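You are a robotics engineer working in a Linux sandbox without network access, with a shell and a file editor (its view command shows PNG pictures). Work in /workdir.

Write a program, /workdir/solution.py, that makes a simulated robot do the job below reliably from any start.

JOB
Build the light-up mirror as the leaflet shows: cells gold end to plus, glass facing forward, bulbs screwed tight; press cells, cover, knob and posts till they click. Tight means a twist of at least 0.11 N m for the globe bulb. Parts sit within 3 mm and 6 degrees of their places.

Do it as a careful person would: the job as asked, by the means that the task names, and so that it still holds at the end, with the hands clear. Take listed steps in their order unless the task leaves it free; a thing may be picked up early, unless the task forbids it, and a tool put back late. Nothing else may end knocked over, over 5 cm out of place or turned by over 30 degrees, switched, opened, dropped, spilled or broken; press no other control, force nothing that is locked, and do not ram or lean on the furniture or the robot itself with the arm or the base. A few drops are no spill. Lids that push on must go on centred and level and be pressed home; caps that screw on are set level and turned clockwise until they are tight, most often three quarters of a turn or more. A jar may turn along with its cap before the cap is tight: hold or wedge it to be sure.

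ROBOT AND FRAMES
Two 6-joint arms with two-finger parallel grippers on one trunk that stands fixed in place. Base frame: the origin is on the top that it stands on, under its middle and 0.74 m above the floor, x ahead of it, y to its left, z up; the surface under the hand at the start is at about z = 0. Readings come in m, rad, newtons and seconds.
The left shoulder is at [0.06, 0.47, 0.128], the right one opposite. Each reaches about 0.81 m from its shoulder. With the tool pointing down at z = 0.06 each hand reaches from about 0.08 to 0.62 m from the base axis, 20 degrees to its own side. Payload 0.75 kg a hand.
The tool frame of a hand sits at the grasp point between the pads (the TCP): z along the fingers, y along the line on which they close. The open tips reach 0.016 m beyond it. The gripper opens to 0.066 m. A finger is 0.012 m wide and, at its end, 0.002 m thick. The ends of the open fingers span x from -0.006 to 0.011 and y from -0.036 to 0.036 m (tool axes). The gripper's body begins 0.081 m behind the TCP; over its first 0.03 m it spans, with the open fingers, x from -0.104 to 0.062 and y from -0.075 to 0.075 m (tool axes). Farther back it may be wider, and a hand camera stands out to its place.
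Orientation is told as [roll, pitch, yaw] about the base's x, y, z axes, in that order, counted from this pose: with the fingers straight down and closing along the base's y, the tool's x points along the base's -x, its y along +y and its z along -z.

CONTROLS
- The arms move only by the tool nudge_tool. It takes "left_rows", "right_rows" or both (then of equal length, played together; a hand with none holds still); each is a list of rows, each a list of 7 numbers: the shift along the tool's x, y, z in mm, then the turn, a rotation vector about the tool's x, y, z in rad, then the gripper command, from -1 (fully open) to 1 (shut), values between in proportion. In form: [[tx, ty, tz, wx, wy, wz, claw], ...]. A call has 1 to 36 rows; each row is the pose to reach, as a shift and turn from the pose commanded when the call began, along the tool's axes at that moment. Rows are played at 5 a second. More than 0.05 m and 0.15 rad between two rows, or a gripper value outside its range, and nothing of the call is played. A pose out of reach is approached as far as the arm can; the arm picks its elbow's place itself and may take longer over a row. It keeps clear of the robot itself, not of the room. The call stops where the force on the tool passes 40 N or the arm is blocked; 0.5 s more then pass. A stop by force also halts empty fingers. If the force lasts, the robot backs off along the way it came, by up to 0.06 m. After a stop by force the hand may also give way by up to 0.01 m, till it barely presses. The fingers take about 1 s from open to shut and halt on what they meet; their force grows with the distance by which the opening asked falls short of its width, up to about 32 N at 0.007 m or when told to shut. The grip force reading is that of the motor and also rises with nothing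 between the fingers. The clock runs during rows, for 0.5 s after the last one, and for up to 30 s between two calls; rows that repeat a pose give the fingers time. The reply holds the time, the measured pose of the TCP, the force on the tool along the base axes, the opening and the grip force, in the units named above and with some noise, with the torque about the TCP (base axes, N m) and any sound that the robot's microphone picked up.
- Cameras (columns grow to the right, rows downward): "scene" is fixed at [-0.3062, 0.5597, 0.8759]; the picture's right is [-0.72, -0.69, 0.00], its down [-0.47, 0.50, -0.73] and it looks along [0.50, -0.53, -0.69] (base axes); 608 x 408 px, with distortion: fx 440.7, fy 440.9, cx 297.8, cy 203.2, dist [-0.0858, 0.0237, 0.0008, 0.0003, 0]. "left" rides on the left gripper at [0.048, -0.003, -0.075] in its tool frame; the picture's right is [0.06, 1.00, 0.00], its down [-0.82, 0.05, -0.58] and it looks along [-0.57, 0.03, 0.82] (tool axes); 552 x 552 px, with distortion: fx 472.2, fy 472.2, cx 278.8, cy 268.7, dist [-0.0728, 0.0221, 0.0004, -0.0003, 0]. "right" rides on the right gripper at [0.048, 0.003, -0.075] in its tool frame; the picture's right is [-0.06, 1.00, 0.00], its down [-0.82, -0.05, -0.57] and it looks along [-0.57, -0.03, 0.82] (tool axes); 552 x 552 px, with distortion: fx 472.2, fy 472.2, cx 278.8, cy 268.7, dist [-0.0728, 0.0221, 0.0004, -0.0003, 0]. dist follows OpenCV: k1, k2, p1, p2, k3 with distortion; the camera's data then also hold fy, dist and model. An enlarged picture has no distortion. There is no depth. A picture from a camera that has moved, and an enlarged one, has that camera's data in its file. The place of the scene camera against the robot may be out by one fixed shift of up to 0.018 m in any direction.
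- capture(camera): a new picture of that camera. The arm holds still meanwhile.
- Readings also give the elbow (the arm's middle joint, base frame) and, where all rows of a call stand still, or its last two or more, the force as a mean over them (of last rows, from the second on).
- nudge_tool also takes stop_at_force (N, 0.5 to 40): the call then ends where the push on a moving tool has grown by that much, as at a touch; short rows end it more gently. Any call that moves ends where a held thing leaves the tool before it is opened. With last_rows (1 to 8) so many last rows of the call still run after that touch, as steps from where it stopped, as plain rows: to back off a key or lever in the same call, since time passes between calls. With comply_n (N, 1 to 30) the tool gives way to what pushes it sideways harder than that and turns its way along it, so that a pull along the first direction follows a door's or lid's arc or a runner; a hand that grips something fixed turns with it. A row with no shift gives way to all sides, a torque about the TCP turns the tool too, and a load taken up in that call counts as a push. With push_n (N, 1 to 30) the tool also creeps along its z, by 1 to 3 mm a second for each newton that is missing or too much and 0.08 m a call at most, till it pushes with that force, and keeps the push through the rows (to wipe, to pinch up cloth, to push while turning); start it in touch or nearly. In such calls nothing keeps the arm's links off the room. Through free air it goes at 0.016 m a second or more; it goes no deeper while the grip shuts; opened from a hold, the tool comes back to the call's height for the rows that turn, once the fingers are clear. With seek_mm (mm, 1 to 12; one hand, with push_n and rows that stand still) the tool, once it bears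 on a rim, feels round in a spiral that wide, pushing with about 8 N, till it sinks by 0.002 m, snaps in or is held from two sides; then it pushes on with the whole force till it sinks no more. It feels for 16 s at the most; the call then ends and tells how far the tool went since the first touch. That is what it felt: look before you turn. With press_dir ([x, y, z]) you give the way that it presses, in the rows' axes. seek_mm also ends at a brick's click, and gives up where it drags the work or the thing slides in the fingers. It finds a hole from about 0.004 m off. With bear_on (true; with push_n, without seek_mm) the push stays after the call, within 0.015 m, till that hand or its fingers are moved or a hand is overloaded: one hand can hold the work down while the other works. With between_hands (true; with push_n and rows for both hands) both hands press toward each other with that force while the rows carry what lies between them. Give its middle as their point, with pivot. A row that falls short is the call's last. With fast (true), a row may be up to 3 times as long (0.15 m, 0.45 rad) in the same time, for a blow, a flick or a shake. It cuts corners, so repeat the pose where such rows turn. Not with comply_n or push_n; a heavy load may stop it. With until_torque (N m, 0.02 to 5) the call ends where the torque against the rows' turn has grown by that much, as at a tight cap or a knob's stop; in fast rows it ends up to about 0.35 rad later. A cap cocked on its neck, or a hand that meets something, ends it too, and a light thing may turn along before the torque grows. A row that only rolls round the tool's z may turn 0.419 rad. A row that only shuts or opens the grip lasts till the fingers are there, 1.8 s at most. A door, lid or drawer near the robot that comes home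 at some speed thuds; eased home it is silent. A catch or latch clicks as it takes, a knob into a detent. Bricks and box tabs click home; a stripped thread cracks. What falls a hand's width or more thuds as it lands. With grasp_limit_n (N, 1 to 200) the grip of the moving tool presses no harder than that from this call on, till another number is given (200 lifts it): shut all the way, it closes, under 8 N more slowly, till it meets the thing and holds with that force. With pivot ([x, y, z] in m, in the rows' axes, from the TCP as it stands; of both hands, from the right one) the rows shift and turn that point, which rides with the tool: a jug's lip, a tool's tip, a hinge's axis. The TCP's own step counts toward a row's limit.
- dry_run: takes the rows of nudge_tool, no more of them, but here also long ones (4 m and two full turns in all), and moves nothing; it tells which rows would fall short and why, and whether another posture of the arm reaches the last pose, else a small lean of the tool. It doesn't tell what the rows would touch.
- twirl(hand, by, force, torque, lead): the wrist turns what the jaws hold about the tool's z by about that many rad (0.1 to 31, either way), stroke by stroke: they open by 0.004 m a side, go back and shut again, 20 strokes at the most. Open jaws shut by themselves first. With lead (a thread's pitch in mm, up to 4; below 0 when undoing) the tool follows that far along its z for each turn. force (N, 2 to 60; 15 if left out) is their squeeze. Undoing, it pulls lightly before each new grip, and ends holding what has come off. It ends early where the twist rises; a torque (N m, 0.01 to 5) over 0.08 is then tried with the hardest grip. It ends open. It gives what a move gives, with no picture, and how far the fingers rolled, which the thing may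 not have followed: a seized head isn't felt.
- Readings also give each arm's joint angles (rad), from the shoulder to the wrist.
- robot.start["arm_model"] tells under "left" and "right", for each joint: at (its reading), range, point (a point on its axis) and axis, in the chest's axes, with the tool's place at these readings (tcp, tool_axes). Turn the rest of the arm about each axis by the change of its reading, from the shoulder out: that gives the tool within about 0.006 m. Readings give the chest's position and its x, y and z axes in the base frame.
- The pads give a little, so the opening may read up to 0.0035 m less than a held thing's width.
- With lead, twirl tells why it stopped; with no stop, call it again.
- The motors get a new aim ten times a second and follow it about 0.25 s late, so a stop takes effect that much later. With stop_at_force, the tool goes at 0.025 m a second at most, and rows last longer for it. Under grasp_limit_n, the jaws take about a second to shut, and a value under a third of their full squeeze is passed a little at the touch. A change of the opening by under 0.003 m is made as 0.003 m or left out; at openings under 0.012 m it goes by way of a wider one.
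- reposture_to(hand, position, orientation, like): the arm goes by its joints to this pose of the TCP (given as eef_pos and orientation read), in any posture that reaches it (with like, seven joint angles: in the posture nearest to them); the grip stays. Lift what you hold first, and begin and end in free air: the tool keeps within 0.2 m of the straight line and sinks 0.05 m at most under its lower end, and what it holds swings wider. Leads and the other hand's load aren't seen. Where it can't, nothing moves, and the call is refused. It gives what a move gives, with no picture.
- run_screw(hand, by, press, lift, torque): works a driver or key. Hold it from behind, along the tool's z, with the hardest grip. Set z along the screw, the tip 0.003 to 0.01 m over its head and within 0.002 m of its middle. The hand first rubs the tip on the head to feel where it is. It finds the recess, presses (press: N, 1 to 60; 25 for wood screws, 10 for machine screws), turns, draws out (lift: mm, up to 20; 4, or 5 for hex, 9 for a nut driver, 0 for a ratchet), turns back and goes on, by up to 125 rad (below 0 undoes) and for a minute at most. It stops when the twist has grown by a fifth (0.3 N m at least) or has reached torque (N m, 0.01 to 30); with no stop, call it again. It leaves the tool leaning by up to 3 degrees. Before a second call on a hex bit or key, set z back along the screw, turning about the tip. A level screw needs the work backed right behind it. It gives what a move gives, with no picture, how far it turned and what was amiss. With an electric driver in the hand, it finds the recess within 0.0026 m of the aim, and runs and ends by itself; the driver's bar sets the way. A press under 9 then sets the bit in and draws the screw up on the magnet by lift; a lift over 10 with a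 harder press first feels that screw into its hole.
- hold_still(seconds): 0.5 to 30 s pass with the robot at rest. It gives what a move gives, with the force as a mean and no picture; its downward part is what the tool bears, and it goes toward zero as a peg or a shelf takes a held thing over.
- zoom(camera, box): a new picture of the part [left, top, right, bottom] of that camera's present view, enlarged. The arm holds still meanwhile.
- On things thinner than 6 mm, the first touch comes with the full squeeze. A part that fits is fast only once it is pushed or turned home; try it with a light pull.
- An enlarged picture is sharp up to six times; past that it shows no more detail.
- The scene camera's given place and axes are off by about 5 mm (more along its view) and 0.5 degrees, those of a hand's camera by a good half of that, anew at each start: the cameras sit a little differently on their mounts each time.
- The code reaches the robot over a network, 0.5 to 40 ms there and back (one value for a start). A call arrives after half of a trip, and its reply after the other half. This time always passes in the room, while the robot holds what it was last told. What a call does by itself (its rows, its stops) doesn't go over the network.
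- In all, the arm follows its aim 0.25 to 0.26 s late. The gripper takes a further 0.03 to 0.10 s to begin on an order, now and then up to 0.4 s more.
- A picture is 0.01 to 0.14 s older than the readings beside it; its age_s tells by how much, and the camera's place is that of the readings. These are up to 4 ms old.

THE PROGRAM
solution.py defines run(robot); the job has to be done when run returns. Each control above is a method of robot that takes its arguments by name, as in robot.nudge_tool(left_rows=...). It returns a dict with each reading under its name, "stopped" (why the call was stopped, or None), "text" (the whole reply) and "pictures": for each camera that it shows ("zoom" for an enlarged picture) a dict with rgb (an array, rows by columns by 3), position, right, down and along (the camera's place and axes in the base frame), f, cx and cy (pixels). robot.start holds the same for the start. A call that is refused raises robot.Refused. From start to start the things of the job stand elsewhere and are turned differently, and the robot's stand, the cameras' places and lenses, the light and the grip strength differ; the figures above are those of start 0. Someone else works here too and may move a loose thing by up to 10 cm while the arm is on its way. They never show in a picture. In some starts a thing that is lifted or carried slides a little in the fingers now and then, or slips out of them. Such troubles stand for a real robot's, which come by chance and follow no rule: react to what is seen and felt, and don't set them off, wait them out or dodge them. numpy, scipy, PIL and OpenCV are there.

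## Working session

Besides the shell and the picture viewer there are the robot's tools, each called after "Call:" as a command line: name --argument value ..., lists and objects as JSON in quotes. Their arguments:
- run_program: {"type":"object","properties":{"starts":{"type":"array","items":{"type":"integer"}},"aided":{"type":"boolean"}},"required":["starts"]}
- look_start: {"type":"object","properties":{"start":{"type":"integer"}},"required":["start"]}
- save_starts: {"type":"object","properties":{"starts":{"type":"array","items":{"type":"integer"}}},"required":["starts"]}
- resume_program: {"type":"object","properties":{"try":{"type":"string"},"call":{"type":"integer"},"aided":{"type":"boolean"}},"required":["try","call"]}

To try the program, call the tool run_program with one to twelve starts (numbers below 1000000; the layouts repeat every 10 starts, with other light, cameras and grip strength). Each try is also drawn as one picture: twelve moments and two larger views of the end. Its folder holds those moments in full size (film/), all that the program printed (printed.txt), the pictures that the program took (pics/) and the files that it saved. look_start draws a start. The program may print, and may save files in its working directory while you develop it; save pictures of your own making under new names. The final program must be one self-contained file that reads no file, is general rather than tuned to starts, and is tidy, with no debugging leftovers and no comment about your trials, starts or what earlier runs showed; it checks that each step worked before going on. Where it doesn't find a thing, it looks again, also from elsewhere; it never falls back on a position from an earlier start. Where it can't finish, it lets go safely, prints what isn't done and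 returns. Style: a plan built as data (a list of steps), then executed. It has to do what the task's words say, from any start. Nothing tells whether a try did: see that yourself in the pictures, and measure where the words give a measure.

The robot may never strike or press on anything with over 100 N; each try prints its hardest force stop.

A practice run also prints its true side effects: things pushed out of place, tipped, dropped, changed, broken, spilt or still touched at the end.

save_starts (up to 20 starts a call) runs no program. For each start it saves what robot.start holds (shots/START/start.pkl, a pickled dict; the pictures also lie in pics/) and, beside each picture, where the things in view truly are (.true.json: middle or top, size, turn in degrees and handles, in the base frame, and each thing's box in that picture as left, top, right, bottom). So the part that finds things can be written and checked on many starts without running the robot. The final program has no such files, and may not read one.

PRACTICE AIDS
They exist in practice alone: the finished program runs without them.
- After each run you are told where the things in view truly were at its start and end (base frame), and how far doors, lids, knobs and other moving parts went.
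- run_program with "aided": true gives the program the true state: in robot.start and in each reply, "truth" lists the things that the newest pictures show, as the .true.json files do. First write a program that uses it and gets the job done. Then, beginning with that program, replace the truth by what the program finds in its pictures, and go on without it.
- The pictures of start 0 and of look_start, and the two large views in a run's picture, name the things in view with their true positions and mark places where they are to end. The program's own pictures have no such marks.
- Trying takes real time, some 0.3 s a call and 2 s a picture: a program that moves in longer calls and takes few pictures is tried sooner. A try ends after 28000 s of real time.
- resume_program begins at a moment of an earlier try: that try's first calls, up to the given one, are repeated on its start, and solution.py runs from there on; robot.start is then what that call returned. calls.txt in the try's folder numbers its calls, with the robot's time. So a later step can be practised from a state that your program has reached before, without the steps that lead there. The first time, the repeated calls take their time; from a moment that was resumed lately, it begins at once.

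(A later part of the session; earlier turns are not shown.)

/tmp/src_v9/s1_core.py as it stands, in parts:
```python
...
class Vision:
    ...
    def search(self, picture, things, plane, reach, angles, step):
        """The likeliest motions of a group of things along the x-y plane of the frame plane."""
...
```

```bash
cd /workdir; cat src/s4_cell.py
```

```text
# ---------------------------------------------------------------- the work cell

WORK_AREA = np.array([200.0, 0, 25]), (140, 400)    # middle and half size of the table within reach
POLE = np.array([(0, 0, z, 52) for z in (0, 50)] + [(-0.4 * k, 0, 80 + k, 42) for k in range(0, 500, 40)])
FLAT = spread((1, 1, 0), (0, 0, 0.4))               # how well a thing on the table stays put
HOLDER_TURNS = np.arange(-36, 37, 4) * DEG


def over(holder, points):
    """Whether each point lies over a holder."""
    return holder.shape.solids[0].gap(apply(inverse(holder.pose), points * (1, 1, 0))) < 1


class Cell:
    """The robot and the things round it."""

    def __init__(self, robot):
        self.robot, self.belief = robot, Belief()
        self.arms = [Arm(self, side) for side in ("left", "right")]
        self.scene = Camera(self.belief, "scene", robot.start["pictures"]["scene"], None, np.eye(4), spread(11, 0.5))
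        self.table = Thing(self.belief, "table", None)
        self.things, self.holders, self.backdrop, self.heard = [], [], [], []
        self.nests = defaultdict(list)      # for each kind of part, the hosts and places that are made for it
        self.vision, self.chance, self.resting = Vision(self), np.random.default_rng(0), True

    def call(self, control, **arguments):
        reply = getattr(self.robot, control)(**arguments)
        if control != "zoom":
            self.resting = False
            for arm in self.arms:
                arm.read(reply)
                if reply["stopped"]:
                    arm.lose_track()
        if reply.get("heard"):
            self.heard.append(reply["heard"])
        return reply

    def come_to_rest(self):
        """Waits till the arms have ceased to sway, so that their readings go with the next picture."""
        for _ in range(0 if self.resting else 4):
            before = [arm.joints for arm in self.arms]
            self.call("hold_still", seconds=0.5)
            sway = max(arm.span(joints, arm.joints) for arm, joints in zip(self.arms, before))
            self.resting = sway < 0.45
            if sway < 1.2:
                break

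    def add(self, name, shape, parent=None, place=np.eye(4), deviation=FLAT):
        self.things.append(Thing(self.belief, name, shape, parent, place, deviation))
        self.nests[name].append((parent, place))
        return self.things[-1]

    def other(self, arm):
        return self.arms[1 - self.arms.index(arm)]

    def nearest_arms(self, place):
        return sorted(self.arms, key=lambda arm: norm(arm.pivots[0] - place[:3, 3]))

    def contents(self, holder):
        return [thing for thing in self.things if thing.parent is holder]

    def family(self, thing):
        """A thing with all that rests in it."""
        return [thing] + [member for part in self.contents(thing) for member in self.family(part)]

    # keeping clear

    def clearance(self, ignore, more=()):
        """A function that tells about how far each of some points is from the things, the trunk and more balls."""
        balls = np.vstack([POLE, *(arm.foot for arm in self.arms), *more])
        solids = [(t.pose, solid) for t in self.things if t.known and t not in ignore for solid in t.shape.solids]
        faces = [solid.faces @ inverse(place) for place, solid in solids + self.backdrop] + [[(0, 0, 0, np.inf)]]
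        firsts, faces = np.cumsum([0] + [len(f) for f in faces[:-1]]), np.vstack(faces)

        def distances(points):
            to_solids = np.maximum.reduceat(points @ faces[:, :3].T + faces[:, 3], firsts, axis=1).min(1)
            return np.minimum(to_solids, (cdist(points, balls[:, :3]) - balls[:, 3]).min(1))
        return distances

    def gauge(self, arm, ignore=(), opening=None, others=(), alone=False, tips=True):
        """A function that tells, for joints of the arm, the least gap between it (with its load) and all else."""
        load, other = self.contents(arm), self.other(arm)
        postures = () if alone else (other.joints, *others)
        distances = self.clearance([*load, *ignore], [other.balls(joints) + (0, 0, 0, 10) for joints in postures])
        carried = [apply(inverse(arm.pose) @ t.pose, t.shape.outline(AFAR)[0][::9]) for t in load if t not in ignore]
        carried = np.vstack(carried + [np.zeros((0, 3))])

        def gap(joints):
            balls = arm.balls(joints, opening, tips)
            if len(carried):
                balls = np.vstack([balls, np.c_[apply(arm.pose_at(joints), carried), np.zeros(len(carried))]])
            return (np.minimum(distances(balls[:, :3]), balls[:, 2]) - balls[:, 3]).min()
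        return gap

    def route(self, arm, goal, margin):
        """Stops, in joints, of a way to goal that keeps that margin from everything, except near its ends; or None."""
        gap = self.gauge(arm)
        start = arm.aim
        least = [min(margin, gap(end) - 1.5) for end in (start, goal)]

        def clear(a, b):
            count = int(arm.span(a, b) / (margin / 2)) + 2
            for joints in self.chance.permutation(np.linspace(a, b, count)):
                needed = min(low + margin * arm.span(end, joints) / 150 for end, low in zip((start, goal), least))
                if gap(joints) < min(margin, needed):
                    return False
            return True

        def exits(end):
            """Joints, above and nearer to the shoulder, that can be reached straight from end."""
            m = arm.pose_at(end)
            inward = (arm.pivots[0] - m[:3, 3]) * (1, 1, 0)
            shifts = [Z * up + inward * share for up in (15, 45, 90, 140, 200) for share in (0, 0.12, 0.3)]
            found = [arm.solve(pose(shift) @ m, end) for shift in shifts]
            return [end] + [joints for joints in found if joints is not None and clear(end, joints)]

        if gap(goal) < -3:
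            return None
        if clear(start, goal):
            return [goal]
        ups, downs = exits(start), exits(goal)
        ways = [[up, down] for up in ups for down in downs]
        for scatter in (0.1, 0.2, 0.3, 0.4, 0.5):
            for way in sorted(ways, key=lambda w: sum(map(arm.span, [start, *w], [*w, goal]))):
                if all(map(clear, way, way[1:])):
                    return [*way, goal]
            ways = []
            for _ in range(80):
                up, down = self.chance.choice(ups), self.chance.choice(downs)
                between = up + (down - up) * self.chance.uniform(0, 1, 6)
                between += self.chance.normal(0, scatter, 6) * (1, 1, 1, 0, 1, 0)
                ways += [[up, between, down]] if arm.allows(between, 0.05) else []
        return None

    def withdraw(self, arm):
        """Takes an arm to its own side, out of the other's way."""
        side = np.sign(arm.pivots[0, 1])
        rest = pointing(arm.pivots[0] * (1, 1, 0) + (230, -side * 90, 290), -side * 35)
        if norm(arm.pose[:3, 3] - rest[:3, 3]) > 40:
            arm.travel(rest)

    # looking

    def view(self, arm, target, bearing, elevation, distance):
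        """The tool pose from which the arm's camera sees target, looking towards bearing and down by elevation."""
        forward = pose(turn=Z * bearing * DEG)[:3, :3] @ (np.cos(elevation * DEG), 0, -np.sin(elevation * DEG))
        tool = pointing((0, 0, 0), bearing, 90 - elevation - 33)
        return pose(target - forward * distance - apply(tool, arm.camera.link.anchor[:3, 3])) @ tool

    def tour(self, arm, target, things, count, distances=(170, 215, 270), elevations=(20, 35, 50, 65), margin=22,
             others=()):
        """Takes the arm to well separated places from which it sees most of the things near target; yields at each."""
        gap = self.gauge(arm, others=others)
        points = np.vstack([target] + [apply(t.pose, t.shape.outline(AFAR)[0]) for t in things])
        points = points[np.argsort(norm(points - target, axis=1))[:len(points) // 2 + 1:3]]
        bodies = [(t.pose, t.shape.solids) for t in self.things if t.known and t not in things]
        bodies += self.other(arm).bodies(arm.camera)
        outward = np.arctan2(*(target - arm.pivots[0])[1::-1]) / DEG
        offers = []
        for bearing in outward + np.arange(-75, 76, 15):
            for elevation in elevations:
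                for distance in distances:
                    tool = self.view(arm, target, bearing, elevation, distance)
                    joints = arm.solve(tool, margin=0.1)
                    room = 0 if joints is None or joints[4] < 0.35 or abs(joints[5]) > 1.8 else gap(joints)
                    if room < margin:
                        continue
                    eye = (tool @ arm.camera.link.anchor)[:3, 3]
                    merit = (0.05 + unhidden(eye, points, bodies).mean()) * (distances[0] / distance) ** 0.8
                    merit *= (1 - abs(elevation - elevations[1]) / 150) * min(1, room / 50) ** 0.4
                    offers.append((merit, unit(eye - target), tool))
                    break
        seen = []
        while offers and len(seen) < count:
            offers.sort(key=lambda offer: offer[0] * min([1.0] + [norm(offer[1] - direction) for direction in seen]))
            _, direction, tool = offers.pop()
            try:
                arm.travel(tool, (22,))
            except NoWay:
                continue
            seen.append(direction)
            yield

    def calibrate(self, arm):
        """Finds how the hand's camera sits against the fingers: the best match from many first guesses."""
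        views, results, fingers = [], [], arm.fingers
        for opening in (36, OPEN):
            arm.grip(opening)
            views.append((self.vision.snap(arm.camera), finger_shape(arm.width)))
        undo = self.vision.remember(fingers)
        while len(results) < 300 and not any(match > 1.95 for match, _ in results):
            guess, match = self.belief.mean.copy(), 0
            guess[arm.camera.link.at] = self.chance.normal(0, MOUNT * 1.2)
            for picture, shape in views:
                fingers.shape = shape
                match += self.vision.fit(picture, [fingers], guess, 7)[fingers].edges
                guess = None
            results.append((match, self.vision.remember(fingers)))
            note(DBG.setdefault("cal", []).append((match, arm.camera.link.error[:3].copy())))
            undo()
        max(results, key=first)[1]()
        note("calibration", calsum())

    def pin(self, picture, holder):
        """Fits a picture of a holder, and searches if the nearest match is poor. Tells how well it matches."""
        undo = self.vision.remember(holder)
        sight = self.vision.fit(picture)[holder]
        if sight.edges < 0.8:
            undo()
            self.vision.acquire(picture, self.family(holder), holder.pose, 70, np.arange(-12, 13, 3) * DEG, 3)
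            sight = self.vision.fit(picture)[holder]
        return sight.edges

    def survey(self):
        """Finds the holders and what is in them from afar, or else by going over the table with a hand's camera."""
        middle, reach = WORK_AREA
        for camera in chain([self.scene], *(self.sweep(middle + Y * y) for y in (250, -250, 0))):
            picture = self.vision.snap(camera, *((middle, 700) if camera is self.scene else ()))
            for holder in self.holders:
                if not holder.known:
                    holder.hang(None, pose(middle * (1, 1, 0)), FLAT)
                    self.vision.acquire(picture, self.family(holder), pose(middle), reach, HOLDER_TURNS, 5, FLAT * 30)
            if all(holder.known for holder in self.holders):
                return
        raise Trouble("the kit is not to be seen")

    def sweep(self, target, things=(), count=2, distances=(340, 390, 290), elevations=(50, 65, 80)):
        """Takes a hand that holds nothing to places well above target, and yields its camera at each."""
        arm = min((arm for arm in self.arms if not self.contents(arm)), key=lambda arm: norm(arm.pivots[0] - target))
        if not self.contents(self.other(arm)):
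            self.withdraw(self.other(arm))
        for _ in self.tour(arm, target, things, count, distances, elevations, 40):
            yield arm.camera

    def check_holder(self, holder, picture, sights):
        """Searches for a holder that the picture should show and does not. Tells whether it is found to have moved."""
        bar = sights[holder].quality + 0.1 if sights[holder].good else 0
        if sights[holder].length < 150 or bar > 0.75:
            return False
        return self.vision.acquire(picture, self.family(holder), holder.pose, 120, HOLDER_TURNS, 5, FLAT * 30, bar) > 0

    def holder_under(self, point):
        """The holder that a point is over, or the table."""
        return next((holder for holder in self.holders if over(holder, point)), self.table)

    def heights(self, points):
        """The height of the holder or table under each point."""
        heights = np.zeros(len(points))
        for holder in self.holders:
            heights[over(holder, points)] = holder.shape.solids[0].corners[:, 2].max()
        return heights

    def free_places(self, part):
        """Poses, picked by chance, in which a part could rest clear of all else, each with what it would rest on."""
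        middle, reach = WORK_AREA
        rests, outline = part.shape.rests, part.shape.outline(AFAR)[0][::9]
        distances = {holder: self.clearance([part, holder]) for holder in (self.table, *self.holders[1:])}
        for spot in middle + self.chance.uniform(-0.9, 0.9, (1500, 3)) * (*reach, 0):
            spot[2], holder = self.heights(spot[None])[0], self.holder_under(spot)
            place = part.shape.resting(rests[self.chance.integers(len(rests))], self.chance.uniform(0, 7), spot)
            points = apply(place, outline)
            cramped = any(norm((spot - arm.pivots[0])[:2]) < 220 for arm in self.arms)
            if holder in distances and not cramped and distances[holder](points).min() > 20:
                if (self.heights(spot + 1.2 * (points - spot)) == spot[2]).all():
                    yield holder, place

    def take_stock(self, picture):
        """Fits a picture, and searches it for holders that have moved."""
        sights = self.vision.fit(picture)
        if any([self.check_holder(holder, picture, sights) for holder in self.holders]):
            sights = self.vision.fit(picture)
        return sights

    def hunt(self, part, spot):
        """Searches for a part near spot, from afar and then from close by. Gives the best match and its pose."""
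        hunt, part.known = Hunt(self, part), False
        for camera in chain(self.sweep(spot, count=3), [self.scene]):
            picture = self.vision.snap(camera, *((spot, 420) if camera is self.scene else ()))
            self.take_stock(picture)
            hunt.add(picture)
        places = hunt.refine(hunt.scan(spot, 170, 5) + hunt.nests + [part.pose])
        note("hunt", part.name, hunt.match(places[0]), [show(p) for p in places])
        part.hang(self.table, places[0], FLAT)
        part.known, spot = True, part.middle
        for camera in self.sweep(spot, [part], 4, (190, 240, 300), (35, 50, 65)):
            picture = self.vision.snap(camera, spot, 110 + 2 * norm(np.ptp(part.shape.corners(), axis=0)))
            self.vision.fit(picture, [t for t in self.things if t is not part])
            hunt.add(picture)
        nests = [nest for nest in hunt.nests if norm(nest[:3, 3] - spot) < 80]
        places = hunt.refine(places + hunt.scan(spot, 24, 3) + nests)
        note("hunted", part.name, 0, hunt.match(places[0]), [show(p) for p in places], keep_hunt(hunt, places[0]))
        return hunt.match(places[0]), places[0]

    def confirm(self, thing, spot):
        """Looks from several sides near spot till a picture shows a thing at its believed place."""
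        for camera in chain(self.sweep(spot, [thing], 3), [self.scene]):
            sight = self.take_stock(self.vision.snap(camera, *((spot, 350) if camera is self.scene else ())))[thing]
            if sight.good and sight.quality > 0.6:
                return True
        return False

    def find(self, thing, loose):
        """Makes sure of a thing's place; a loose one may lie anywhere on the table."""
        spots = [WORK_AREA[0] + (x, y, 0) for y in (-150, 150, -400, 400) for x in (-130, 110)]
        spots = sorted([thing.middle * (1, 1, 0) + Z * 25] + spots, key=lambda spot: norm((spot - thing.middle)[:2]))
        found = thing.known and self.confirm(thing, thing.middle)
        if not found and loose:
            results = []
            while spots and not any(match > 0.72 for match, _ in results):
                results.append(self.hunt(thing, spots.pop(0)))
            match, place = max(results, key=first)
            thing.hang(self.holder_under(apply(place, thing.shape.middle())), place, spread(0.7, 2))
            found = thing.known = match > 0.62
        if not found and not any(self.confirm(thing, spot) for spot in spots):
            raise Lost(f"the {thing.name} is not to be seen")
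        for arm in self.arms:
            if not self.contents(arm):
                self.withdraw(arm)
```

```bash
cd /workdir; cat src/s1_core.py | sed -n 150,764p
```

```text
def corners(low, high):
    return [(x, y, z) for x in (low[0], high[0]) for y in (low[1], high[1]) for z in (low[2], high[2])]


def circle(centre, radius, axis, count):
    """Points on a circle, and its direction at each."""
    u = unit(np.cross(axis, X if abs(axis[0]) < 0.7 else Y))
    v = np.cross(axis, u)
    a = np.linspace(0, 2 * np.pi, count, endpoint=False)[:, None]
    return centre + radius * (np.cos(a) * u + np.sin(a) * v), np.cos(a) * v - np.sin(a) * u


class Shape:
    """What a thing shows to a camera: edges, round outlines, coloured spots and solids."""

    def __init__(self, step=1.5, rests=((0, 0, 0),), axis=None):
        self.step = step        # the distance between the points of its outline
        self.rests = rests      # the ways in which it may lie, as turns in degrees
        self.axis = axis        # the axis about which it is round, if any
        self.edges, self.rods, self.balls, self.solids, self.spots = [], [], [], [], {}

    def _along(self, a, b):
        count = max(2, int(norm(b - a) / self.step + 0.37))
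        return a + (np.arange(count)[:, None] + 0.5) / count * (b - a)

    def line(self, a, b):
        a, b = np.array(a, float), np.array(b, float)
        points = self._along(a, b)
        self.edges.append((points, np.tile(unit(b - a), (len(points), 1))))

    def rectangle(self, centre, half_x, half_y, trim=1.0):
        x, y, z = centre
        for k in (1, -1):
            self.line((x + k * half_x, y - half_y + trim, z), (x + k * half_x, y + half_y - trim, z))
            self.line((x - half_x + trim, y + k * half_y, z), (x + half_x - trim, y + k * half_y, z))

    def ring(self, centre, radius, axis=Z):
        self.edges.append(circle(centre, radius, axis, max(16, int(6 * radius / self.step))))

    def rod(self, a, b, radius):
        """The outline of a cylinder, or of a rounded edge."""
        a, b = np.array(a, float), np.array(b, float)
        self.rods.append((self._along(a, b), unit(b - a), radius))

    def ball(self, centre, radius):
        self.balls.append((np.array(centre, float), radius))
        bands = [circle(centre + Z * radius * np.sin(a), radius * np.cos(a), Z, 12)[0]
                 for a in np.linspace(-1.3, 1.3, 7)]
        self.solids.append(Solid(np.vstack(bands)))

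    def cylinder(self, a, b, radius):
        """The outline and the solid of a cylinder, without its rims."""
        axis = unit(np.subtract(b, a))
        self.rod(a, b, radius)
        self.solids.append(Solid(np.vstack([circle(end, radius, axis, 24)[0] for end in (a, b)])))

    def block(self, low, high, trim=1.0):
        """The twelve edges and the solid of a box."""
        low, high = np.array(low, float), np.array(high, float)
        self.solids.append(Solid(corners(low, high)))
        for start in np.array(corners(low, high)):
            for k, axis in enumerate((X, Y, Z)):
                if start[k] == low[k] and high[k] - low[k] > 2 * trim + 1:
                    self.line(start + axis * trim, start + axis * (high[k] - low[k] - trim))

    def paint(self, colour, xs, ys, zs):
        points = np.stack(np.meshgrid(xs, ys, zs), -1).reshape(-1, 3)
        self.spots[colour] = np.vstack([self.spots.get(colour, np.zeros((0, 3))), points])

    def outline(self, eye):
        """Points on all edges and on the outlines as seen from eye, with their directions."""
        parts = list(self.edges)
        for points, axis, radius in self.rods:
            to_eye = eye - points[0] - axis * ((eye - points[0]) @ axis)
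            sine = min(1.0, radius / norm(to_eye))
            across = np.cross(axis, unit(to_eye)) * np.sqrt(1 - sine ** 2)
            for k in (1, -1):
                parts.append((points + radius * (sine * unit(to_eye) + k * across), np.tile(axis, (len(points), 1))))
        for centre, radius in self.balls:
            to_eye, sine = unit(eye - centre), radius / norm(eye - centre)
            parts.append(circle(centre + to_eye * radius * sine, radius * np.sqrt(1 - sine ** 2), to_eye, 72))
        return np.vstack([p for p, _ in parts]), np.vstack([d for _, d in parts])

    def corners(self):
        return np.vstack([solid.corners for solid in self.solids])

    def middle(self):
        return (self.corners().min(0) + self.corners().max(0)) / 2

    def resting(self, rest, angle, spot):
        """The pose in which the shape stands on spot in that way, turned by angle."""
        place = turned(Z, angle) @ pose(turn=np.array(rest) * DEG)
        return pose(spot - np.r_[apply(place, self.middle())[:2], apply(place, self.corners())[:, 2].min()]) @ place

    def levelled(self, place):
        """The pose that looks like place and, if the shape is round, has its next axis as high as can be."""
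        if self.axis is None:
            return place
        side = np.roll(self.axis, 1)
        return place @ turned(self.axis, np.arctan2(place[2, :3] @ np.cross(self.axis, side), place[2, :3] @ side))


# ---------------------------------------------------------------- pictures

# Each colour as (red against green, yellow against blue), in logarithms, how far these may stray, and its brightest.
COLOURS = {"pink": (0.27, 0.13, 0.08, 0.11, 255), "wood": (0.14, 0.26, 0.06, 0.10, 255),
           "gold": (0.19, 0.50, 0.11, 0.24, 255), "blue": (-0.20, -0.40, 0.24, 0.30, 255),
           "white": (0.04, 0.09, 0.06, 0.10, 255), "slate": (0.04, 0.02, 0.06, 0.09, 105)}
CHANCE = 0.3        # how well a place in a picture matches by chance


class Picture:
    """An undistorted picture, as brightness and two colour contrasts."""

    def __init__(self, camera, shot):
        self.camera, self.rgb = camera, shot["rgb"]
        self.focal, self.centre = shot["f"], np.array([shot["cx"], shot["cy"]])
        self.size = np.array(self.rgb.shape[1::-1])
        red, green, blue = cv2.split(np.log(cv2.GaussianBlur(self.rgb.astype(np.float32), (0, 0), 0.7) + 25))
        self.layers = np.dstack([(red + green + blue) / 3, red - green, (red + green) / 2 - blue])
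        grain = np.median(norm(self.layers[:, 2:] - self.layers[:, :-2], axis=2)) / 2
        self.faint = max(0.008, 2.2 * float(grain))

    def project(self, points):
        return points[..., :2] / points[..., 2:].clip(1) * self.focal + self.centre

    def shows(self, pixels):
        return ((pixels > 4) & (pixels < self.size - 5)).all(-1)

    def sample(self, pixels):
        pixels = pixels.astype(np.float32)
        return cv2.remap(self.layers, pixels[..., 0], pixels[..., 1], cv2.INTER_LINEAR, None, cv2.BORDER_REPLICATE)

    def edges(self, pixels, normals, reach):
        """The offsets and strengths of the four strongest edges along each normal."""
        steps = np.arange(-reach - 2, reach + 3, dtype=float)
        lines = pixels[:, None] + steps[:, None] * normals[:, None]
        along = normals[:, None, ::-1] * (-1, 1)
        profile = sum(self.sample(lines + k * along) for k in (-1.5, 0, 1.5)) / 3
        slope = norm(profile[:, 2:] - profile[:, :-2], axis=2) / 2
        a, b, c = slope[:, :-2], slope[:, 1:-1], slope[:, 2:]
        peaks = np.where((b > a) & (b >= c) & (b > self.faint), b, 0)
        best = np.arange(len(pixels))[:, None], np.argsort(-peaks, 1)[:, :4]
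        between = (a - c)[best] / np.minimum(2 * (a - 2 * b + c)[best], -1e-9) * (peaks[best] > 0)
        return steps[2:-2][best[1]] + between, peaks[best].clip(0, 0.07)

    def maps(self, slack, colours, blots=()):
        """For eight directions: how well an edge across it lies within slack pixels, leaving out those at the blots.
        Then the maps of the colours. All have a border that says nothing."""
        kept = np.ones(self.rgb.shape[:2], np.float32)
        for pixel in blots:
            cv2.circle(kept, (int(pixel[0]), int(pixel[1])), 3, 0, -1)
        smooth = cv2.GaussianBlur(self.layers, (0, 0), 0.8)
        right, down = cv2.Sobel(smooth, -1, 1, 0) / 8, cv2.Sobel(smooth, -1, 0, 1) / 8
        disc = cv2.getStructuringElement(cv2.MORPH_ELLIPSE, (2 * int(slack / 2 + 0.5) + 1,) * 2)
        maps = []
        for angle in np.arange(8) * np.pi / 8:
            c, s = np.float32([np.cos(angle), np.sin(angle)])
            across = norm(right * c + down * s, axis=2) - norm(down * c - right * s, axis=2)
            maps.append(cv2.GaussianBlur(cv2.dilate((across / 0.025).clip(0, 1) * kept, disc), (0, 0), 0.5 + slack / 3))
        maps += [self.colour_map(colour) for colour in colours]
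        return np.pad(np.float32(maps), ((0, 0), (1, 1), (1, 1)), constant_values=CHANCE)

    def scores(self, maps, probes, shifts):
        """For each shift of the probes (world point, map, weight): their weighted sum in the maps."""
        to_camera = inverse(self.camera.pose)
        points = np.float32(apply(to_camera, probes[:, :3])) + np.float32(shifts @ to_camera[:3, :3].T)[:, None]
        pixels = np.clip(self.project(points) + 1.5, 0, self.size + 1).astype(int)
        return maps[probes[:, 3].astype(int), pixels[..., 1], pixels[..., 0]] @ probes[:, 4]

    def colour_map(self, colour):
        *middle, stray_red, stray_yellow, brightest = COLOURS[colour]
        contrast = cv2.GaussianBlur(self.layers, (0, 0), 1.5)
        miss = norm((contrast[..., 1:] - middle) / (stray_red, stray_yellow), axis=2)
        brightness = np.exp(contrast[..., 0]) - 25
        return (1.8 - miss).clip(0, 1) * (brightness > 30) * (brightness < brightest + 1)


# ---------------------------------------------------------------- what is believed about the world

SLIDE = spread((1, 1, 0.15), (0.15, 0.15, 1))      # a small slide along the x-y plane


class Belief:
    """Mean and covariance of the errors of all links, six numbers for each."""

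    def __init__(self):
        self.mean, self.cov = np.zeros(0), np.zeros((0, 0))


class Link:
    """An uncertain pose in a chain of frames."""

    def __init__(self, belief, anchor, deviation):
        self.belief, self.at = belief, slice(len(belief.mean), len(belief.mean) + 6)
        belief.mean, belief.cov = np.pad(belief.mean, (0, 6)), np.pad(belief.cov, (0, 6))
        self.reset(anchor, deviation)

    @property
    def error(self):
        return self.belief.mean[self.at]

    def reset(self, anchor, deviation):
        self.anchor = anchor
        self.fade(0, deviation)

    def fade(self, keep, deviation):
        """Keeps only that share of what is known about this link."""
        self.belief.mean[self.at] *= keep
        self.belief.cov[self.at] *= keep
        self.belief.cov[:, self.at] *= keep
        self.loosen(deviation * np.sqrt(1 - keep ** 2))

    def loosen(self, deviation, axes=np.eye(4)):
        self.belief.cov[self.at, self.at] += adjoint(axes) * deviation ** 2 @ adjoint(axes).T

    def after(self, parent):
        """Pose and Jacobian (world motion per error) of the frame that this link hangs on parent."""
        start, jacobian = parent.locate() if parent else (np.eye(4), np.zeros((6, len(self.belief.mean))))
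        end = start @ self.anchor @ pose(self.error[:3], self.error[3:])
        jacobian[:, self.at] = adjoint(end)
        return end, jacobian


class Thing:
    """Something that stands on the table (parent None), in another thing or in a hand."""

    def __init__(self, belief, name, shape, parent=None, place=np.eye(4), deviation=spread(0, 0)):
        self.name, self.shape, self.parent = name, shape, parent
        self.link = Link(belief, place, deviation)
        self.known = False

    def locate(self):
        return self.link.after(self.parent)

    @property
    def pose(self):
        return self.locate()[0]

    @property
    def middle(self):
        return apply(self.pose, self.shape.middle())

    def hang(self, parent, world_pose, deviation, axes=None):
        self.parent = parent
        self.link.reset(inverse(parent.pose) @ world_pose if parent else world_pose, np.zeros(6))
        self.loosen(deviation, axes)

    def loosen(self, deviation, axes=None):
        """Allows for a motion along and about these axes of the world, or else along and about its own."""
        self.link.loosen(deviation, np.eye(4) if axes is None else inverse(self.pose) @ axes)


class Camera(Thing):
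    def __init__(self, belief, name, shot, parent, parent_pose, deviation):
        place = frame(shot["right"], shot["down"], shot["along"], np.array(shot["position"]) * 1000)
        super().__init__(belief, name, None, parent, inverse(parent_pose) @ place, deviation)
        self.focal, self.centre = shot["f"], np.array([shot["cx"], shot["cy"]])
        self.size = np.array(shot["rgb"].shape[1::-1])


@dataclass
class Sight:
    """How well a picture bears out a thing's believed pose."""
    length: float = 0.0     # pixels of outline in view
    edges: float = 0.0      # the share of them that lies on edges
    colour: float = 1.0     # the share of its coloured spots that have their colour

    @property
    def quality(self):
        return self.edges * (0.4 + 0.6 * self.colour)

    @property
    def good(self):
        return self.length > 40 and self.edges > (0.42 if self.colour > 0.4 else 0.72)


class Vision:
    """Takes pictures and corrects the belief by them."""

    def __init__(self, cell):
        self.cell, self.belief, self.arms, self.things = cell, cell.belief, cell.arms, cell.things

    def snap(self, camera, focus=None, span=None):
        """A picture of the whole view, or of about span mm round the point focus."""
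        low, high = np.zeros(2), camera.size
        if focus is not None:
            point = apply(inverse(camera.pose), focus)
            share = np.clip(span * camera.focal / max(point[2], 1) / camera.size.min(), 0.2, 1)
            middle = point[:2] / max(point[2], 1) * camera.focal + camera.centre
            size = np.round(camera.size * share)
            low = np.clip(np.round(middle - size / 2), 0, camera.size - size)
            high = low + size
        self.cell.come_to_rest()
        reply = self.cell.call("zoom", camera=camera.name, box=[int(v) for v in (*low, *high)])
        return Picture(camera, reply["pictures"]["zoom"])

    def _in_view(self, picture, thing, place, point_sets):
        """For each set of points of a thing at that place: which are in the picture and not hidden."""
        camera = picture.camera.pose
        points = apply(place, np.vstack(point_sets))
        local = apply(inverse(camera), points)
        free = (local[:, 2] > 30) & picture.shows(picture.project(local))
        bodies = [(place if t is thing else t.pose, t.shape.solids) for t in self.things if t.known or t is thing]
        bodies += [body for arm in self.arms if thing in self.things for body in arm.bodies(picture.camera)]
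        free[free] = unhidden(camera[:3, 3], points[free], bodies)
        return split_like(point_sets, free)

    def visible(self, picture, thing, place):
        """Masks of the visible points of a thing's outline and of each of its colours."""
        points, _ = thing.shape.outline(apply(inverse(place), picture.camera.pose[:3, 3]))
< truncated lines 313-361 >
...    masks[thing] = self.visible(picture, thing, place)[0]
                if masks[thing].sum() < 8:
                    continue
                points, pixels, normals, lengths = self.trace(picture, thing, place, masks[thing])
                gradient = self._gradient(picture, points, normals)
                if thing not in bands:
                    relative = jacobian - picture.camera.locate()[1]
                    doubt = (gradient @ (relative @ self.belief.cov @ relative.T) * gradient).sum(1)
                    bands[thing] = np.clip(1.3 * np.sqrt(doubt.mean()), 1.5, widest)
                band = bands[thing] ** max(0, 1 - turn / 7)
                offsets, strengths = picture.edges(pixels, normals, int(2.5 * band) + 1)
                shares = strengths * np.exp(-0.5 * (offsets / band) ** 2)
                trust = shares.sum(1) / (shares.sum(1) + 0.01)
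                misses = (shares * offsets).sum(1) / (shares.sum(1) + 1e-12)
                terms.append((thing, points, gradient, misses, trust * (lengths / 4).clip(0, 1) / (4 * band ** 2)))
            cov = self._solve(picture, prior, terms)
        return cov

    def judge(self, picture, thing):
        place = thing.pose
        outline, spots = self.visible(picture, thing, place)
        if outline.sum() < 8:
            return Sight()
        _, pixels, normals, lengths = self.trace(picture, thing, place, outline)
        offsets, strengths = picture.edges(pixels, normals, 2)
        slack = max(1.3, 0.4 * np.percentile(lengths, 80) / thing.shape.step)
        hits = ((abs(offsets) < slack) & (strengths > 0)).any(1)
        to_camera, matches = inverse(picture.camera.pose) @ place, []
        for colour, mask in spots.items():
            if mask.any():
                column, row = picture.project(apply(to_camera, thing.shape.spots[colour][mask])).astype(int).T
                matches += list(picture.colour_map(colour)[row, column])
        return Sight(lengths.sum(), lengths @ hits / lengths.sum(), np.mean(matches) if len(matches) > 3 else 1.0)

    def fit(self, picture, things=None, start=None, widest=14):
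        """Corrects the belief by the things that the picture bears out, and tells how well it shows each."""
        things = [t for t in things or self.things if t.known]
        prior, sights = self.belief.mean.copy(), {}
        things = [t for t in things if self.visible(picture, t, t.pose)[0].sum() >= 8]
        while things:
            self.belief.mean = (prior if start is None else start).copy()
            cov = self._align(picture, things, prior, widest)
            sights.update({t: self.judge(picture, t) for t in things})
            if all(sights[t].good for t in things):
                self.belief.cov = cov
                break
            things = [t for t in things if sights[t].good]
            self.belief.mean = prior.copy()
        return defaultdict(Sight, sights)

    def look(self, camera, focus=None, span=None):
        return self.fit(self.snap(camera, focus, span))

    def search(self, picture, things, plane, reach, angles, step):
        """The likeliest motions of a group of things along the x-y plane of the frame plane."""
        slack = step * picture.focal / max(apply(inverse(picture.camera.pose), plane[:3, 3])[2], 60)
        colours = sorted({colour for thing in things for colour in thing.shape.spots})
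        maps = picture.maps(slack, colours)
        shifts = grid(reach, step)
        found = []
        for angle in angles:
            motion = plane @ turned(Z, angle) @ inverse(plane)
            probes = self.probes(picture, [(thing, motion @ thing.pose) for thing in things], colours)
            scores = picture.scores(maps, probes, shifts @ plane[:3, :3].T) / max(probes[:, 4].sum(), 1)
            for _ in range(2 if len(angles) > 1 else 4):
                best = scores.argmax()
                found.append((scores[best], plane @ pose(shifts[best], Z * angle) @ inverse(plane)))
                scores[norm(shifts - shifts[best], axis=1) < 4 * step] = 0
        return [motion for _, motion in sorted(found, key=first, reverse=True)]

    def probes(self, picture, placed, colours, others=()):
        """A thinned set of the points that things would show at these places, behind other bodies:
        rows of world point, number of its map and weight. The weights sum to the pixels of outline in view."""
        eye = picture.camera.pose[:3, 3]
        bodies = [(place, thing.shape.solids) for thing, place in placed] + list(others)
        edges, spots = [], [np.zeros((0, 5))]
        for thing, place in placed:
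            sets = [thing.shape.outline(apply(inverse(place), eye))[0], *thing.shape.spots.values()]
            masks = split_like(sets, unhidden(eye, apply(place, np.vstack(sets)), bodies))
            points, _, normals, lengths = self.trace(picture, thing, place, masks[0])
            edges.append(np.c_[points, np.round(np.arctan2(*normals.T[::-1]) * 8 / np.pi) % 8, lengths])
            for colour, own, mask in zip(thing.shape.spots, sets[1:], masks[1:]):
                spots.append(np.c_[apply(place, own), np.tile((8 + colours.index(colour), 1), (len(own), 1))][mask])
        edges, spots = np.vstack(edges), np.vstack(spots)
        probes = []
        for group, count, share in ((edges, 170, 0.65), (spots, 50, 0.35)):
            group = group[::len(group) // count + 1]
            probes.append(np.c_[group[:, :4], group[:, 4] * share * edges[:, 4].sum() / max(group[:, 4].sum(), 1)])
        return np.vstack(probes)

    def _mean_for(self, picture, things, motion):
        """The likeliest errors with which the things would appear as if they had made that motion."""
        prior = self.belief.mean.copy()
        to_camera = inverse(picture.camera.pose) @ motion
        marks = {t: t.shape.corners()[::len(t.shape.corners()) // 16 + 1] for t in things}
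        aims = {t: picture.project(apply(to_camera @ t.pose, marks[t])) for t in things}
        for _ in range(4):
            terms = []
            for thing in things:
                points = apply(thing.pose, marks[thing])
                misses = aims[thing] - picture.project(apply(inverse(picture.camera.pose), points))
                points, normals = points.repeat(2, 0), np.tile(np.eye(2), (len(points), 1))
                weights = picture.shows(aims[thing]).repeat(2) / 4.0
                terms.append((thing, points, self._gradient(picture, points, normals), misses.ravel(), weights))
            self._solve(picture, prior, terms)
        mean, self.belief.mean = self.belief.mean, prior
        return mean

    def remember(self, thing):
        """A function that brings back what is believed now, with the present place of thing."""
        mean, cov, anchor, parent = self.belief.mean.copy(), self.belief.cov.copy(), thing.link.anchor, thing.parent

        def bring_back():
            self.belief.mean, self.belief.cov, thing.link.anchor, thing.parent = mean.copy(), cov.copy(), anchor, parent
        return bring_back

    def acquire(self, picture, things, plane, reach, angles, step, deviation=None, bar=0.0):
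        """Searches for a group of things and tells the quality of the match, or 0 if none is above bar.
        With a deviation (in the axes of plane), the first of them is taken to have moved;
        without, the miss is put down to the errors of arm and camera."""
        chief, place, was_known = things[0], things[0].pose, [t.known for t in things]
        for thing in things:
            thing.known = True
        undo, results = self.remember(chief), []
        tried = [apply(place, chief.shape.corners())] if bar else []
        for motion in self.search(picture, things, plane, reach, angles, step):
            marks = apply(motion @ place, chief.shape.corners())
            if len(tried) == 4 or any(abs(marks - other).max() < 1.5 * step for other in tried):
                continue
            tried.append(marks)
            if deviation is None:
                sights = self.fit(picture, things, self._mean_for(picture, things, motion), widest=7)
            else:
                chief.hang(chief.parent, motion @ place, deviation, motion @ plane)
                sights = self.fit(picture, things, widest=7)
            if sights[chief].good:
                quality = np.average([sights[t].quality for t in things], weights=[sights[t].length for t in things])
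                results += [(quality, self.remember(chief))] if quality > bar else []
            undo()
        if not results:
            for thing, known in zip(things, was_known):
                thing.known = known
        quality, adopt = max(results, key=first, default=(0, undo))
        adopt()
        return quality

    def follow(self, picture, thing, plane):
        """Fits the picture. If it shows thing poorly, tries whether that has slid along the y of plane,
        and then whether it has moved in that plane in any way."""
        sights = self.fit(picture)
        searches = (0.85, (0, 24), np.zeros(1), 1), (0.68, 20, np.arange(-24, 25, 3) * DEG, 2.5)
        for enough, reach, angles, doubt in searches:
            old, undo = sights[thing], self.remember(thing)
            if old.length < 40 or old.edges > enough:
                break
            self.acquire(picture, [thing], plane, reach, angles, 2, doubt * SLIDE, max(0.5, old.quality + 0.08))
            new = self.judge(picture, thing)
            if new.quality > 0.5 and new.length * (new.edges - 0.3) > 1.2 * old.length * (old.edges - 0.3):
                sights[thing] = new
            else:
                undo()
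        return sights


class Hunt:
    """The search, in several pictures at once, for a part that may lie in any way."""

    def __init__(self, cell, part):
        self.cell, self.vision, self.part, self.chance = cell, cell.vision, part, cell.chance
        self.colours, self.views, self.maps = list(part.shape.spots), [], []
        self.points = part.shape.outline(AFAR)[0][::3]

    @property
    def nests(self):
        return [host.pose @ place for host, place in self.cell.nests[self.part.name]]

    def add(self, picture):
        """Keeps a picture, with its camera's pose, the bodies in it and the edges that other things explain."""
        things = [t for t in self.cell.things if t.known and t is not self.part]
        bodies = [(t.pose, t.shape.solids) for t in things]
        bodies += [body for arm in self.cell.arms for body in arm.bodies(picture.camera)]
        blots = [self.vision.trace(picture, t, t.pose, self.vision.visible(picture, t, t.pose)[0])[1] for t in things]
        picture.camera = SimpleNamespace(pose=picture.camera.pose)
        self.views = self.views[-3:] + [(picture, bodies, np.vstack(blots))]

    def _prepare(self, spot, slack):
        """Makes the maps that allow for a miss of slack mm at spot."""
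        self.maps = [picture.maps(slack * picture.focal / norm(spot - picture.camera.pose[:3, 3]), self.colours, blots)
                     for picture, _, blots in self.views]

    def _scores(self, place, shifts, behind=True):
        """For each shift of the part from place: how many mm of its outline the pictures bear out beyond chance."""
        total = 0
        for (picture, bodies, _), maps in zip(self.views, self.maps):
            probes = self.vision.probes(picture, [(self.part, place)], self.colours, bodies if behind else ())
            scale = norm(place[:3, 3] - picture.camera.pose[:3, 3]) / picture.focal
            total += (picture.scores(maps, probes, shifts) - 1.3 * CHANCE * probes[:, 4].sum()) * scale
        return total

    def match(self, place):
        """The share of the part that the pictures bear out at that pose."""
        borne, whole = 0, 100
        for (picture, bodies, _), maps in zip(self.views, self.maps):
            probes = self.vision.probes(picture, [(self.part, place)], self.colours, bodies)
            borne += picture.scores(maps, probes, np.zeros((1, 3)))[0]
            whole += probes[:, 4].sum()
        return borne / whole

    def scan(self, spot, reach, step):
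        """The likeliest poses in which the part rests on the table or on a holder, within reach of spot."""
        shape, shifts, found = self.part.shape, grid(reach, step), []
        shifts[:, 2] = self.cell.heights(spot + shifts)
        radius = norm(shape.corners() - shape.middle(), axis=1).max()
        self._prepare(spot * (1, 1, 0), step)
        for rest, angle in product(shape.rests, np.linspace(0, 2 * np.pi, max(16, int(radius * 0.9)), endpoint=False)):
            place = shape.resting(rest, angle, spot * (1, 1, 0))
            scores = self._scores(place, shifts, False)
            for _ in range(3):
                best = scores.argmax()
                found.append((scores[best], pose(shifts[best]) @ place))
                scores[norm(shifts - shifts[best], axis=1) < 4 * step] = -np.inf
        return self._best(found, 24, 12)

    def _best(self, found, count, apart):
        """The best of some scored poses that differ from each other by more than apart.
        Those that lie as deep inside something, other than in a place made for the part, are left out."""
        shape, kept = self.part.shape, []
        distances, to_nests = self.cell.clearance([self.part]), [inverse(nest) for nest in self.nests]
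        for _, place in sorted(found, key=first, reverse=True):
            place = shape.levelled(place)
            points = apply(place, self.points)
            sunk = points[np.minimum(distances(points), points[:, 2]) < -2 - 1.5 * apart]
            fits = (np.min([solid.gap(apply(m, sunk)) for m in to_nests for solid in shape.solids], 0) < 12).all()
            if fits and all(abs(apply(place - other, shape.middle() + AROUND)).max() > apart for other in kept):
                kept.append(place)
            if len(kept) == count:
                break
        return kept

    def refine(self, places):
        """Improves poses by ever smaller changes, picked by chance, and gives the best few."""
        middle = pose(self.part.shape.middle())
        for shift, turn, count in ((7, 20, 12), (4, 12, 8), (2.5, 7, 6), (1.5, 4, 4), (0.8, 2, 3)):
            self._prepare((places[0] @ middle)[:3, 3], 0.4 + shift / 2)
            found = []
            for place in places:
                trials = []
                for size in (0, *[turn * DEG] * (160 // len(places))):
                    trial = place @ middle @ pose(turn=self.chance.normal(0, size, 3) / 1.5) @ inverse(middle)
                    shifts = self.chance.normal(0, shift, (250, 3)) * np.linspace(0, 1.3, 250)[:, None]
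                    scores = self._scores(trial, shifts)
                    trials.append((scores.max(), pose(shifts[scores.argmax()]) @ trial))
                found += sorted(trials, key=first, reverse=True)[:2]
            places = self._best(found, count, 1.5 * shift) or places
        return places
```

```bash
cd /workdir; tail -150 runs/034_start86/calls.txt | cut -c1-150; ls runs/034_start86/pics/*.png | tail -60
```

```text
910 1775.8 s nudge_tool
911 1776.9 s hold_still
912 1776.9 s zoom
913 1784.8 s zoom
914 1788.8 s nudge_tool
915 1789.9 s nudge_tool
916 1790.9 s hold_still
917 1791.0 s zoom
918 1792.5 s hold_still
919 1792.6 s zoom
920 1797.9 s nudge_tool
921 1798.9 s hold_still
922 1799.0 s zoom
923 1800.0 s zoom
924 1803.8 s nudge_tool
925 1811.0 s nudge_tool
926 1812.0 s hold_still
927 1812.0 s zoom
928 1814.5 s nudge_tool
929 1818.0 s nudge_tool
930 1819.1 s hold_still
931 1819.1 s zoom
932 1830.9 s nudge_tool
933 1832.0 s hold_still
934 1832.0 s zoom
935 1845.2 s nudge_tool
936 1846.2 s hold_still
937 1847.2 s hold_still
938 1847.2 s zoom
939 1856.4 s zoom
940 1862.2 s nudge_tool
941 1863.4 s nudge_tool
942 1864.4 s hold_still
943 1864.4 s zoom
944 1866.4 s hold_still
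945 1866.4 s zoom
946 1871.5 s nudge_tool
947 1872.5 s hold_still
948 1872.5 s zoom
949 1874.2 s hold_still
950 1874.2 s zoom
951 1878.0 s nudge_tool
952 1885.1 s nudge_tool
953 1886.1 s hold_still
954 1886.1 s zoom
955 1887.8 s nudge_tool
956 1893.8 s nudge_tool
957 1894.8 s hold_still
958 1894.8 s zoom
959 1904.5 s nudge_tool
960 1905.5 s hold_still
961 1905.5 s zoom
962 1914.8 s nudge_tool
963 1915.8 s hold_still
964 1915.8 s zoom
965 1922.5 s zoom
966 1927.8 s nudge_tool
967 1928.9 s nudge_tool
968 1929.9 s hold_still
969 1929.9 s zoom
970 1931.6 s hold_still
971 1931.6 s zoom
972 1936.8 s nudge_tool
973 1937.8 s hold_still
974 1937.8 s zoom
975 1939.9 s hold_still
976 1939.9 s zoom
977 1943.7 s nudge_tool
978 1950.9 s nudge_tool
979 1951.9 s hold_still
980 1952.9 s hold_still
981 1952.9 s zoom
982 1954.7 s nudge_tool
983 1958.1 s nudge_tool
984 1959.2 s hold_still
985 1959.2 s zoom
986 1969.9 s nudge_tool
987 1970.9 s hold_still
988 1970.9 s zoom
989 1978.8 s nudge_tool
990 1979.8 s hold_still
991 1979.9 s zoom
992 1986.5 s zoom
993 1992.0 s nudge_tool
994 1993.1 s nudge_tool
995 1994.2 s hold_still
996 1994.2 s zoom
997 1995.9 s hold_still
998 1995.9 s zoom
999 2000.9 s nudge_tool
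1000 2002.0 s hold_still
1001 2002.0 s zoom
1002 2003.7 s hold_still
1003 2003.8 s zoom
1004 2007.5 s nudge_tool
1005 2014.5 s nudge_tool
1006 2015.5 s hold_still
1007 2015.5 s zoom
1008 2017.4 s nudge_tool
1009 2022.5 s nudge_tool
1010 2023.5 s hold_still
1011 2023.5 s zoom
1012 2033.5 s nudge_tool
1013 2034.5 s hold_still
1014 2034.5 s zoom
1015 2049.6 s nudge_tool
1016 2050.6 s hold_still
1017 2050.6 s zoom
1018 2059.0 s zoom
1019 2064.9 s nudge_tool
1020 2066.1 s nudge_tool
1021 2067.1 s hold_still
1022 2067.1 s zoom
1023 2069.1 s hold_still
1024 2069.1 s zoom
1025 2075.0 s nudge_tool
1026 2076.0 s hold_still
1027 2076.0 s zoom
1028 2077.8 s hold_still
1029 2077.8 s zoom
1030 2081.6 s nudge_tool
1031 2088.7 s nudge_tool
1032 2089.7 s hold_still
1033 2089.7 s zoom
1034 2092.0 s nudge_tool
1035 2096.6 s nudge_tool
1036 2097.6 s hold_still
1037 2097.6 s zoom
1038 2098.9 s hold_still
1039 2098.9 s zoom
1040 2104.5 s nudge_tool
1041 2108.0 s nudge_tool
1042 2111.6 s nudge_tool
1043 2115.1 s nudge_tool
1044 2116.1 s hold_still
1045 2116.1 s zoom
1046 2117.5 s nudge_tool
1047 2118.6 s nudge_tool
1048 2120.1 s nudge_tool
1049 2121.1 s nudge_tool
1050 2122.1 s hold_still
1051 2122.1 s zoom
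1052 2123.8 s nudge_tool
1053 2124.9 s nudge_tool
1054 2127.3 s nudge_tool
1055 2128.4 s nudge_tool
1056 2129.4 s hold_still
1057 2129.4 s zoom
1058 2133.2 s nudge_tool
1059 2135.7 s nudge_tool
runs/034_start86/pics/746_zoom.png
runs/034_start86/pics/749_zoom.png
runs/034_start86/pics/750_zoom.png
runs/034_start86/pics/753_zoom.png
runs/034_start86/pics/755_zoom.png
runs/034_start86/pics/760_zoom.png
runs/034_start86/pics/763_zoom.png
runs/034_start86/pics/770_zoom.png
runs/034_start86/pics/776_zoom.png
runs/034_start86/pics/781_zoom.png
runs/034_start86/pics/783_zoom.png
runs/034_start86/pics/788_zoom.png
runs/034_start86/pics/796_zoom.png
runs/034_start86/pics/845_zoom.png
runs/034_start86/pics/853_zoom.png
runs/034_start86/pics/859_zoom.png
runs/034_start86/pics/866_zoom.png
runs/034_start86/pics/869_zoom.png
runs/034_start86/pics/871_zoom.png
runs/034_start86/pics/874_zoom.png
runs/034_start86/pics/876_zoom.png
runs/034_start86/pics/880_zoom.png
runs/034_start86/pics/884_zoom.png
runs/034_start86/pics/887_zoom.png
runs/034_start86/pics/890_zoom.png
runs/034_start86/pics/894_zoom.png
runs/034_start86/pics/898_zoom.png
runs/034_start86/pics/900_zoom.png
runs/034_start86/pics/904_zoom.png
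runs/034_start86/pics/907_zoom.png
runs/034_start86/pics/911_zoom.png
runs/034_start86/pics/915_zoom.png
runs/034_start86/pics/918_zoom.png
runs/034_start86/pics/921_zoom.png
runs/034_start86/pics/922_zoom.png
runs/034_start86/pics/926_zoom.png
runs/034_start86/pics/928_zoom.png
runs/034_start86/pics/932_zoom.png
runs/034_start86/pics/934_zoom.png
runs/034_start86/pics/938_zoom.png
runs/034_start86/pics/942_zoom.png
runs/034_start86/pics/945_zoom.png
runs/034_start86/pics/948_zoom.png
runs/034_start86/pics/949_zoom.png
runs/034_start86/pics/953_zoom.png
runs/034_start86/pics/955_zoom.png
runs/034_start86/pics/958_zoom.png
runs/034_start86/pics/961_zoom.png
runs/034_start86/pics/965_zoom.png
runs/034_start86/pics/971_zoom.png
runs/034_start86/pics/974_zoom.png
runs/034_start86/pics/977_zoom.png
runs/034_start86/pics/978_zoom.png
runs/034_start86/pics/982_zoom.png
runs/034_start86/pics/984_zoom.png
runs/034_start86/pics/987_zoom.png
runs/034_start86/pics/988_zoom.png
runs/034_start86/pics/992_zoom.png
runs/034_start86/pics/996_zoom.png
runs/034_start86/pics/999_zoom.png
```

```bash
cd /workdir; cat > /tmp/mont.py <<E
import sys,glob,cv2,numpy as np,re
run,lo,hi=sys.argv[1],int(sys.argv[2]),int(sys.argv[3]); size=int(sys.argv[4]) if len(sys.argv)>4 else 300
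fs=sorted([(int(re.search(r'/(\d+)_',f).group(1)),f) for f in glob.glob(f'runs/{run}/pics/*.png')])
ims=[]
for n,f in fs:
    if lo<=n<=hi:
        im=cv2.imread(f); im=cv2.resize(im[::-1,::-1] if im.shape[0]==im.shape[1] else im,(size,size),interpolation=cv2.INTER_AREA).copy(); cv2.putText(im,str(n),(4,16),0,0.6,(0,255,255),2); ims.append(im)
c=max(1,1500//size)
while len(ims)%c: ims.append(ims[0]*0)
cv2.imwrite('m1.png',np.vstack([np.hstack(ims[i:i+c]) for i in range(0,len(ims),c)]))
E
python /tmp/mont.py 034_start86 984 1040
```

```text
Traceback (most recent call last):
  File "/tmp/mont.py", line 10, in <module>
    cv2.imwrite('m1.png',np.vstack([np.hstack(ims[i:i+c]) for i in range(0,len(ims),c)]))
                         ~~~~~~~~~^^^^^^^^^^^^^^^^^^^^^^^^^^^^^^^^^^^^^^^^^^^^^^^^^^^^^^
ValueError: need at least one array to concatenate
```

View /workdir/m1.png

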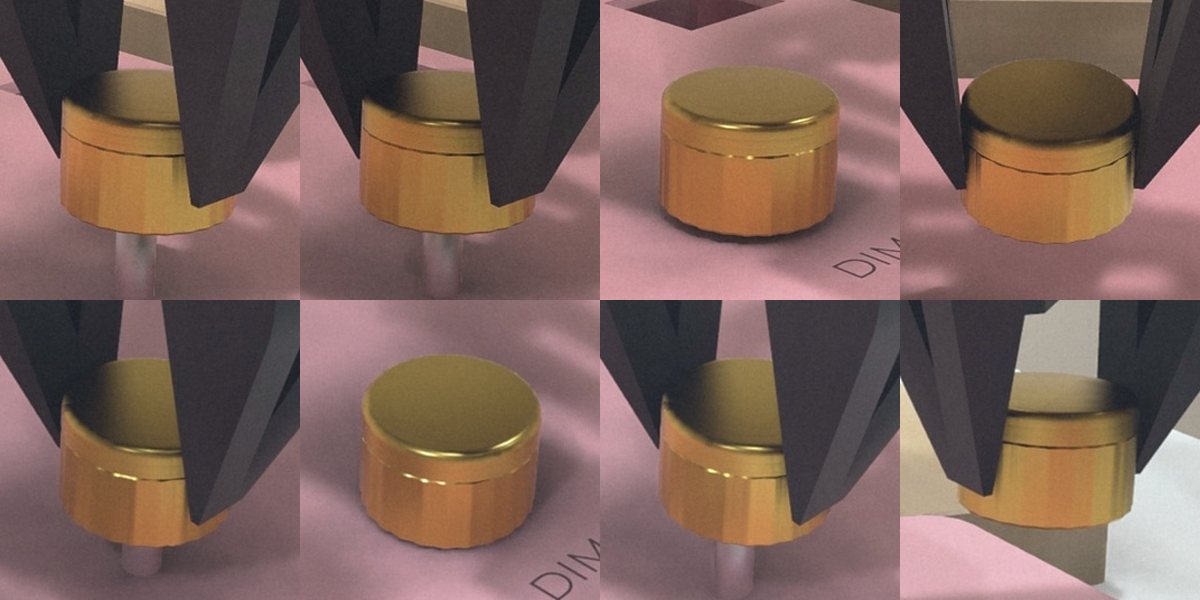

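```bash
cd /workdir; sed -i "s#r'/(\\\\d+)_'#r'pics/(\\\\d+)_'#" /tmp/mont.py; grep -n "re.search" /tmp/mont.py; python /tmp/mont.py 034_start86 984 1040
```

```text
3:fs=sorted([(int(re.search(r'pics/(\d+)_',f).group(1)),f) for f in glob.glob(f'runs/{run}/pics/*.png')])
```

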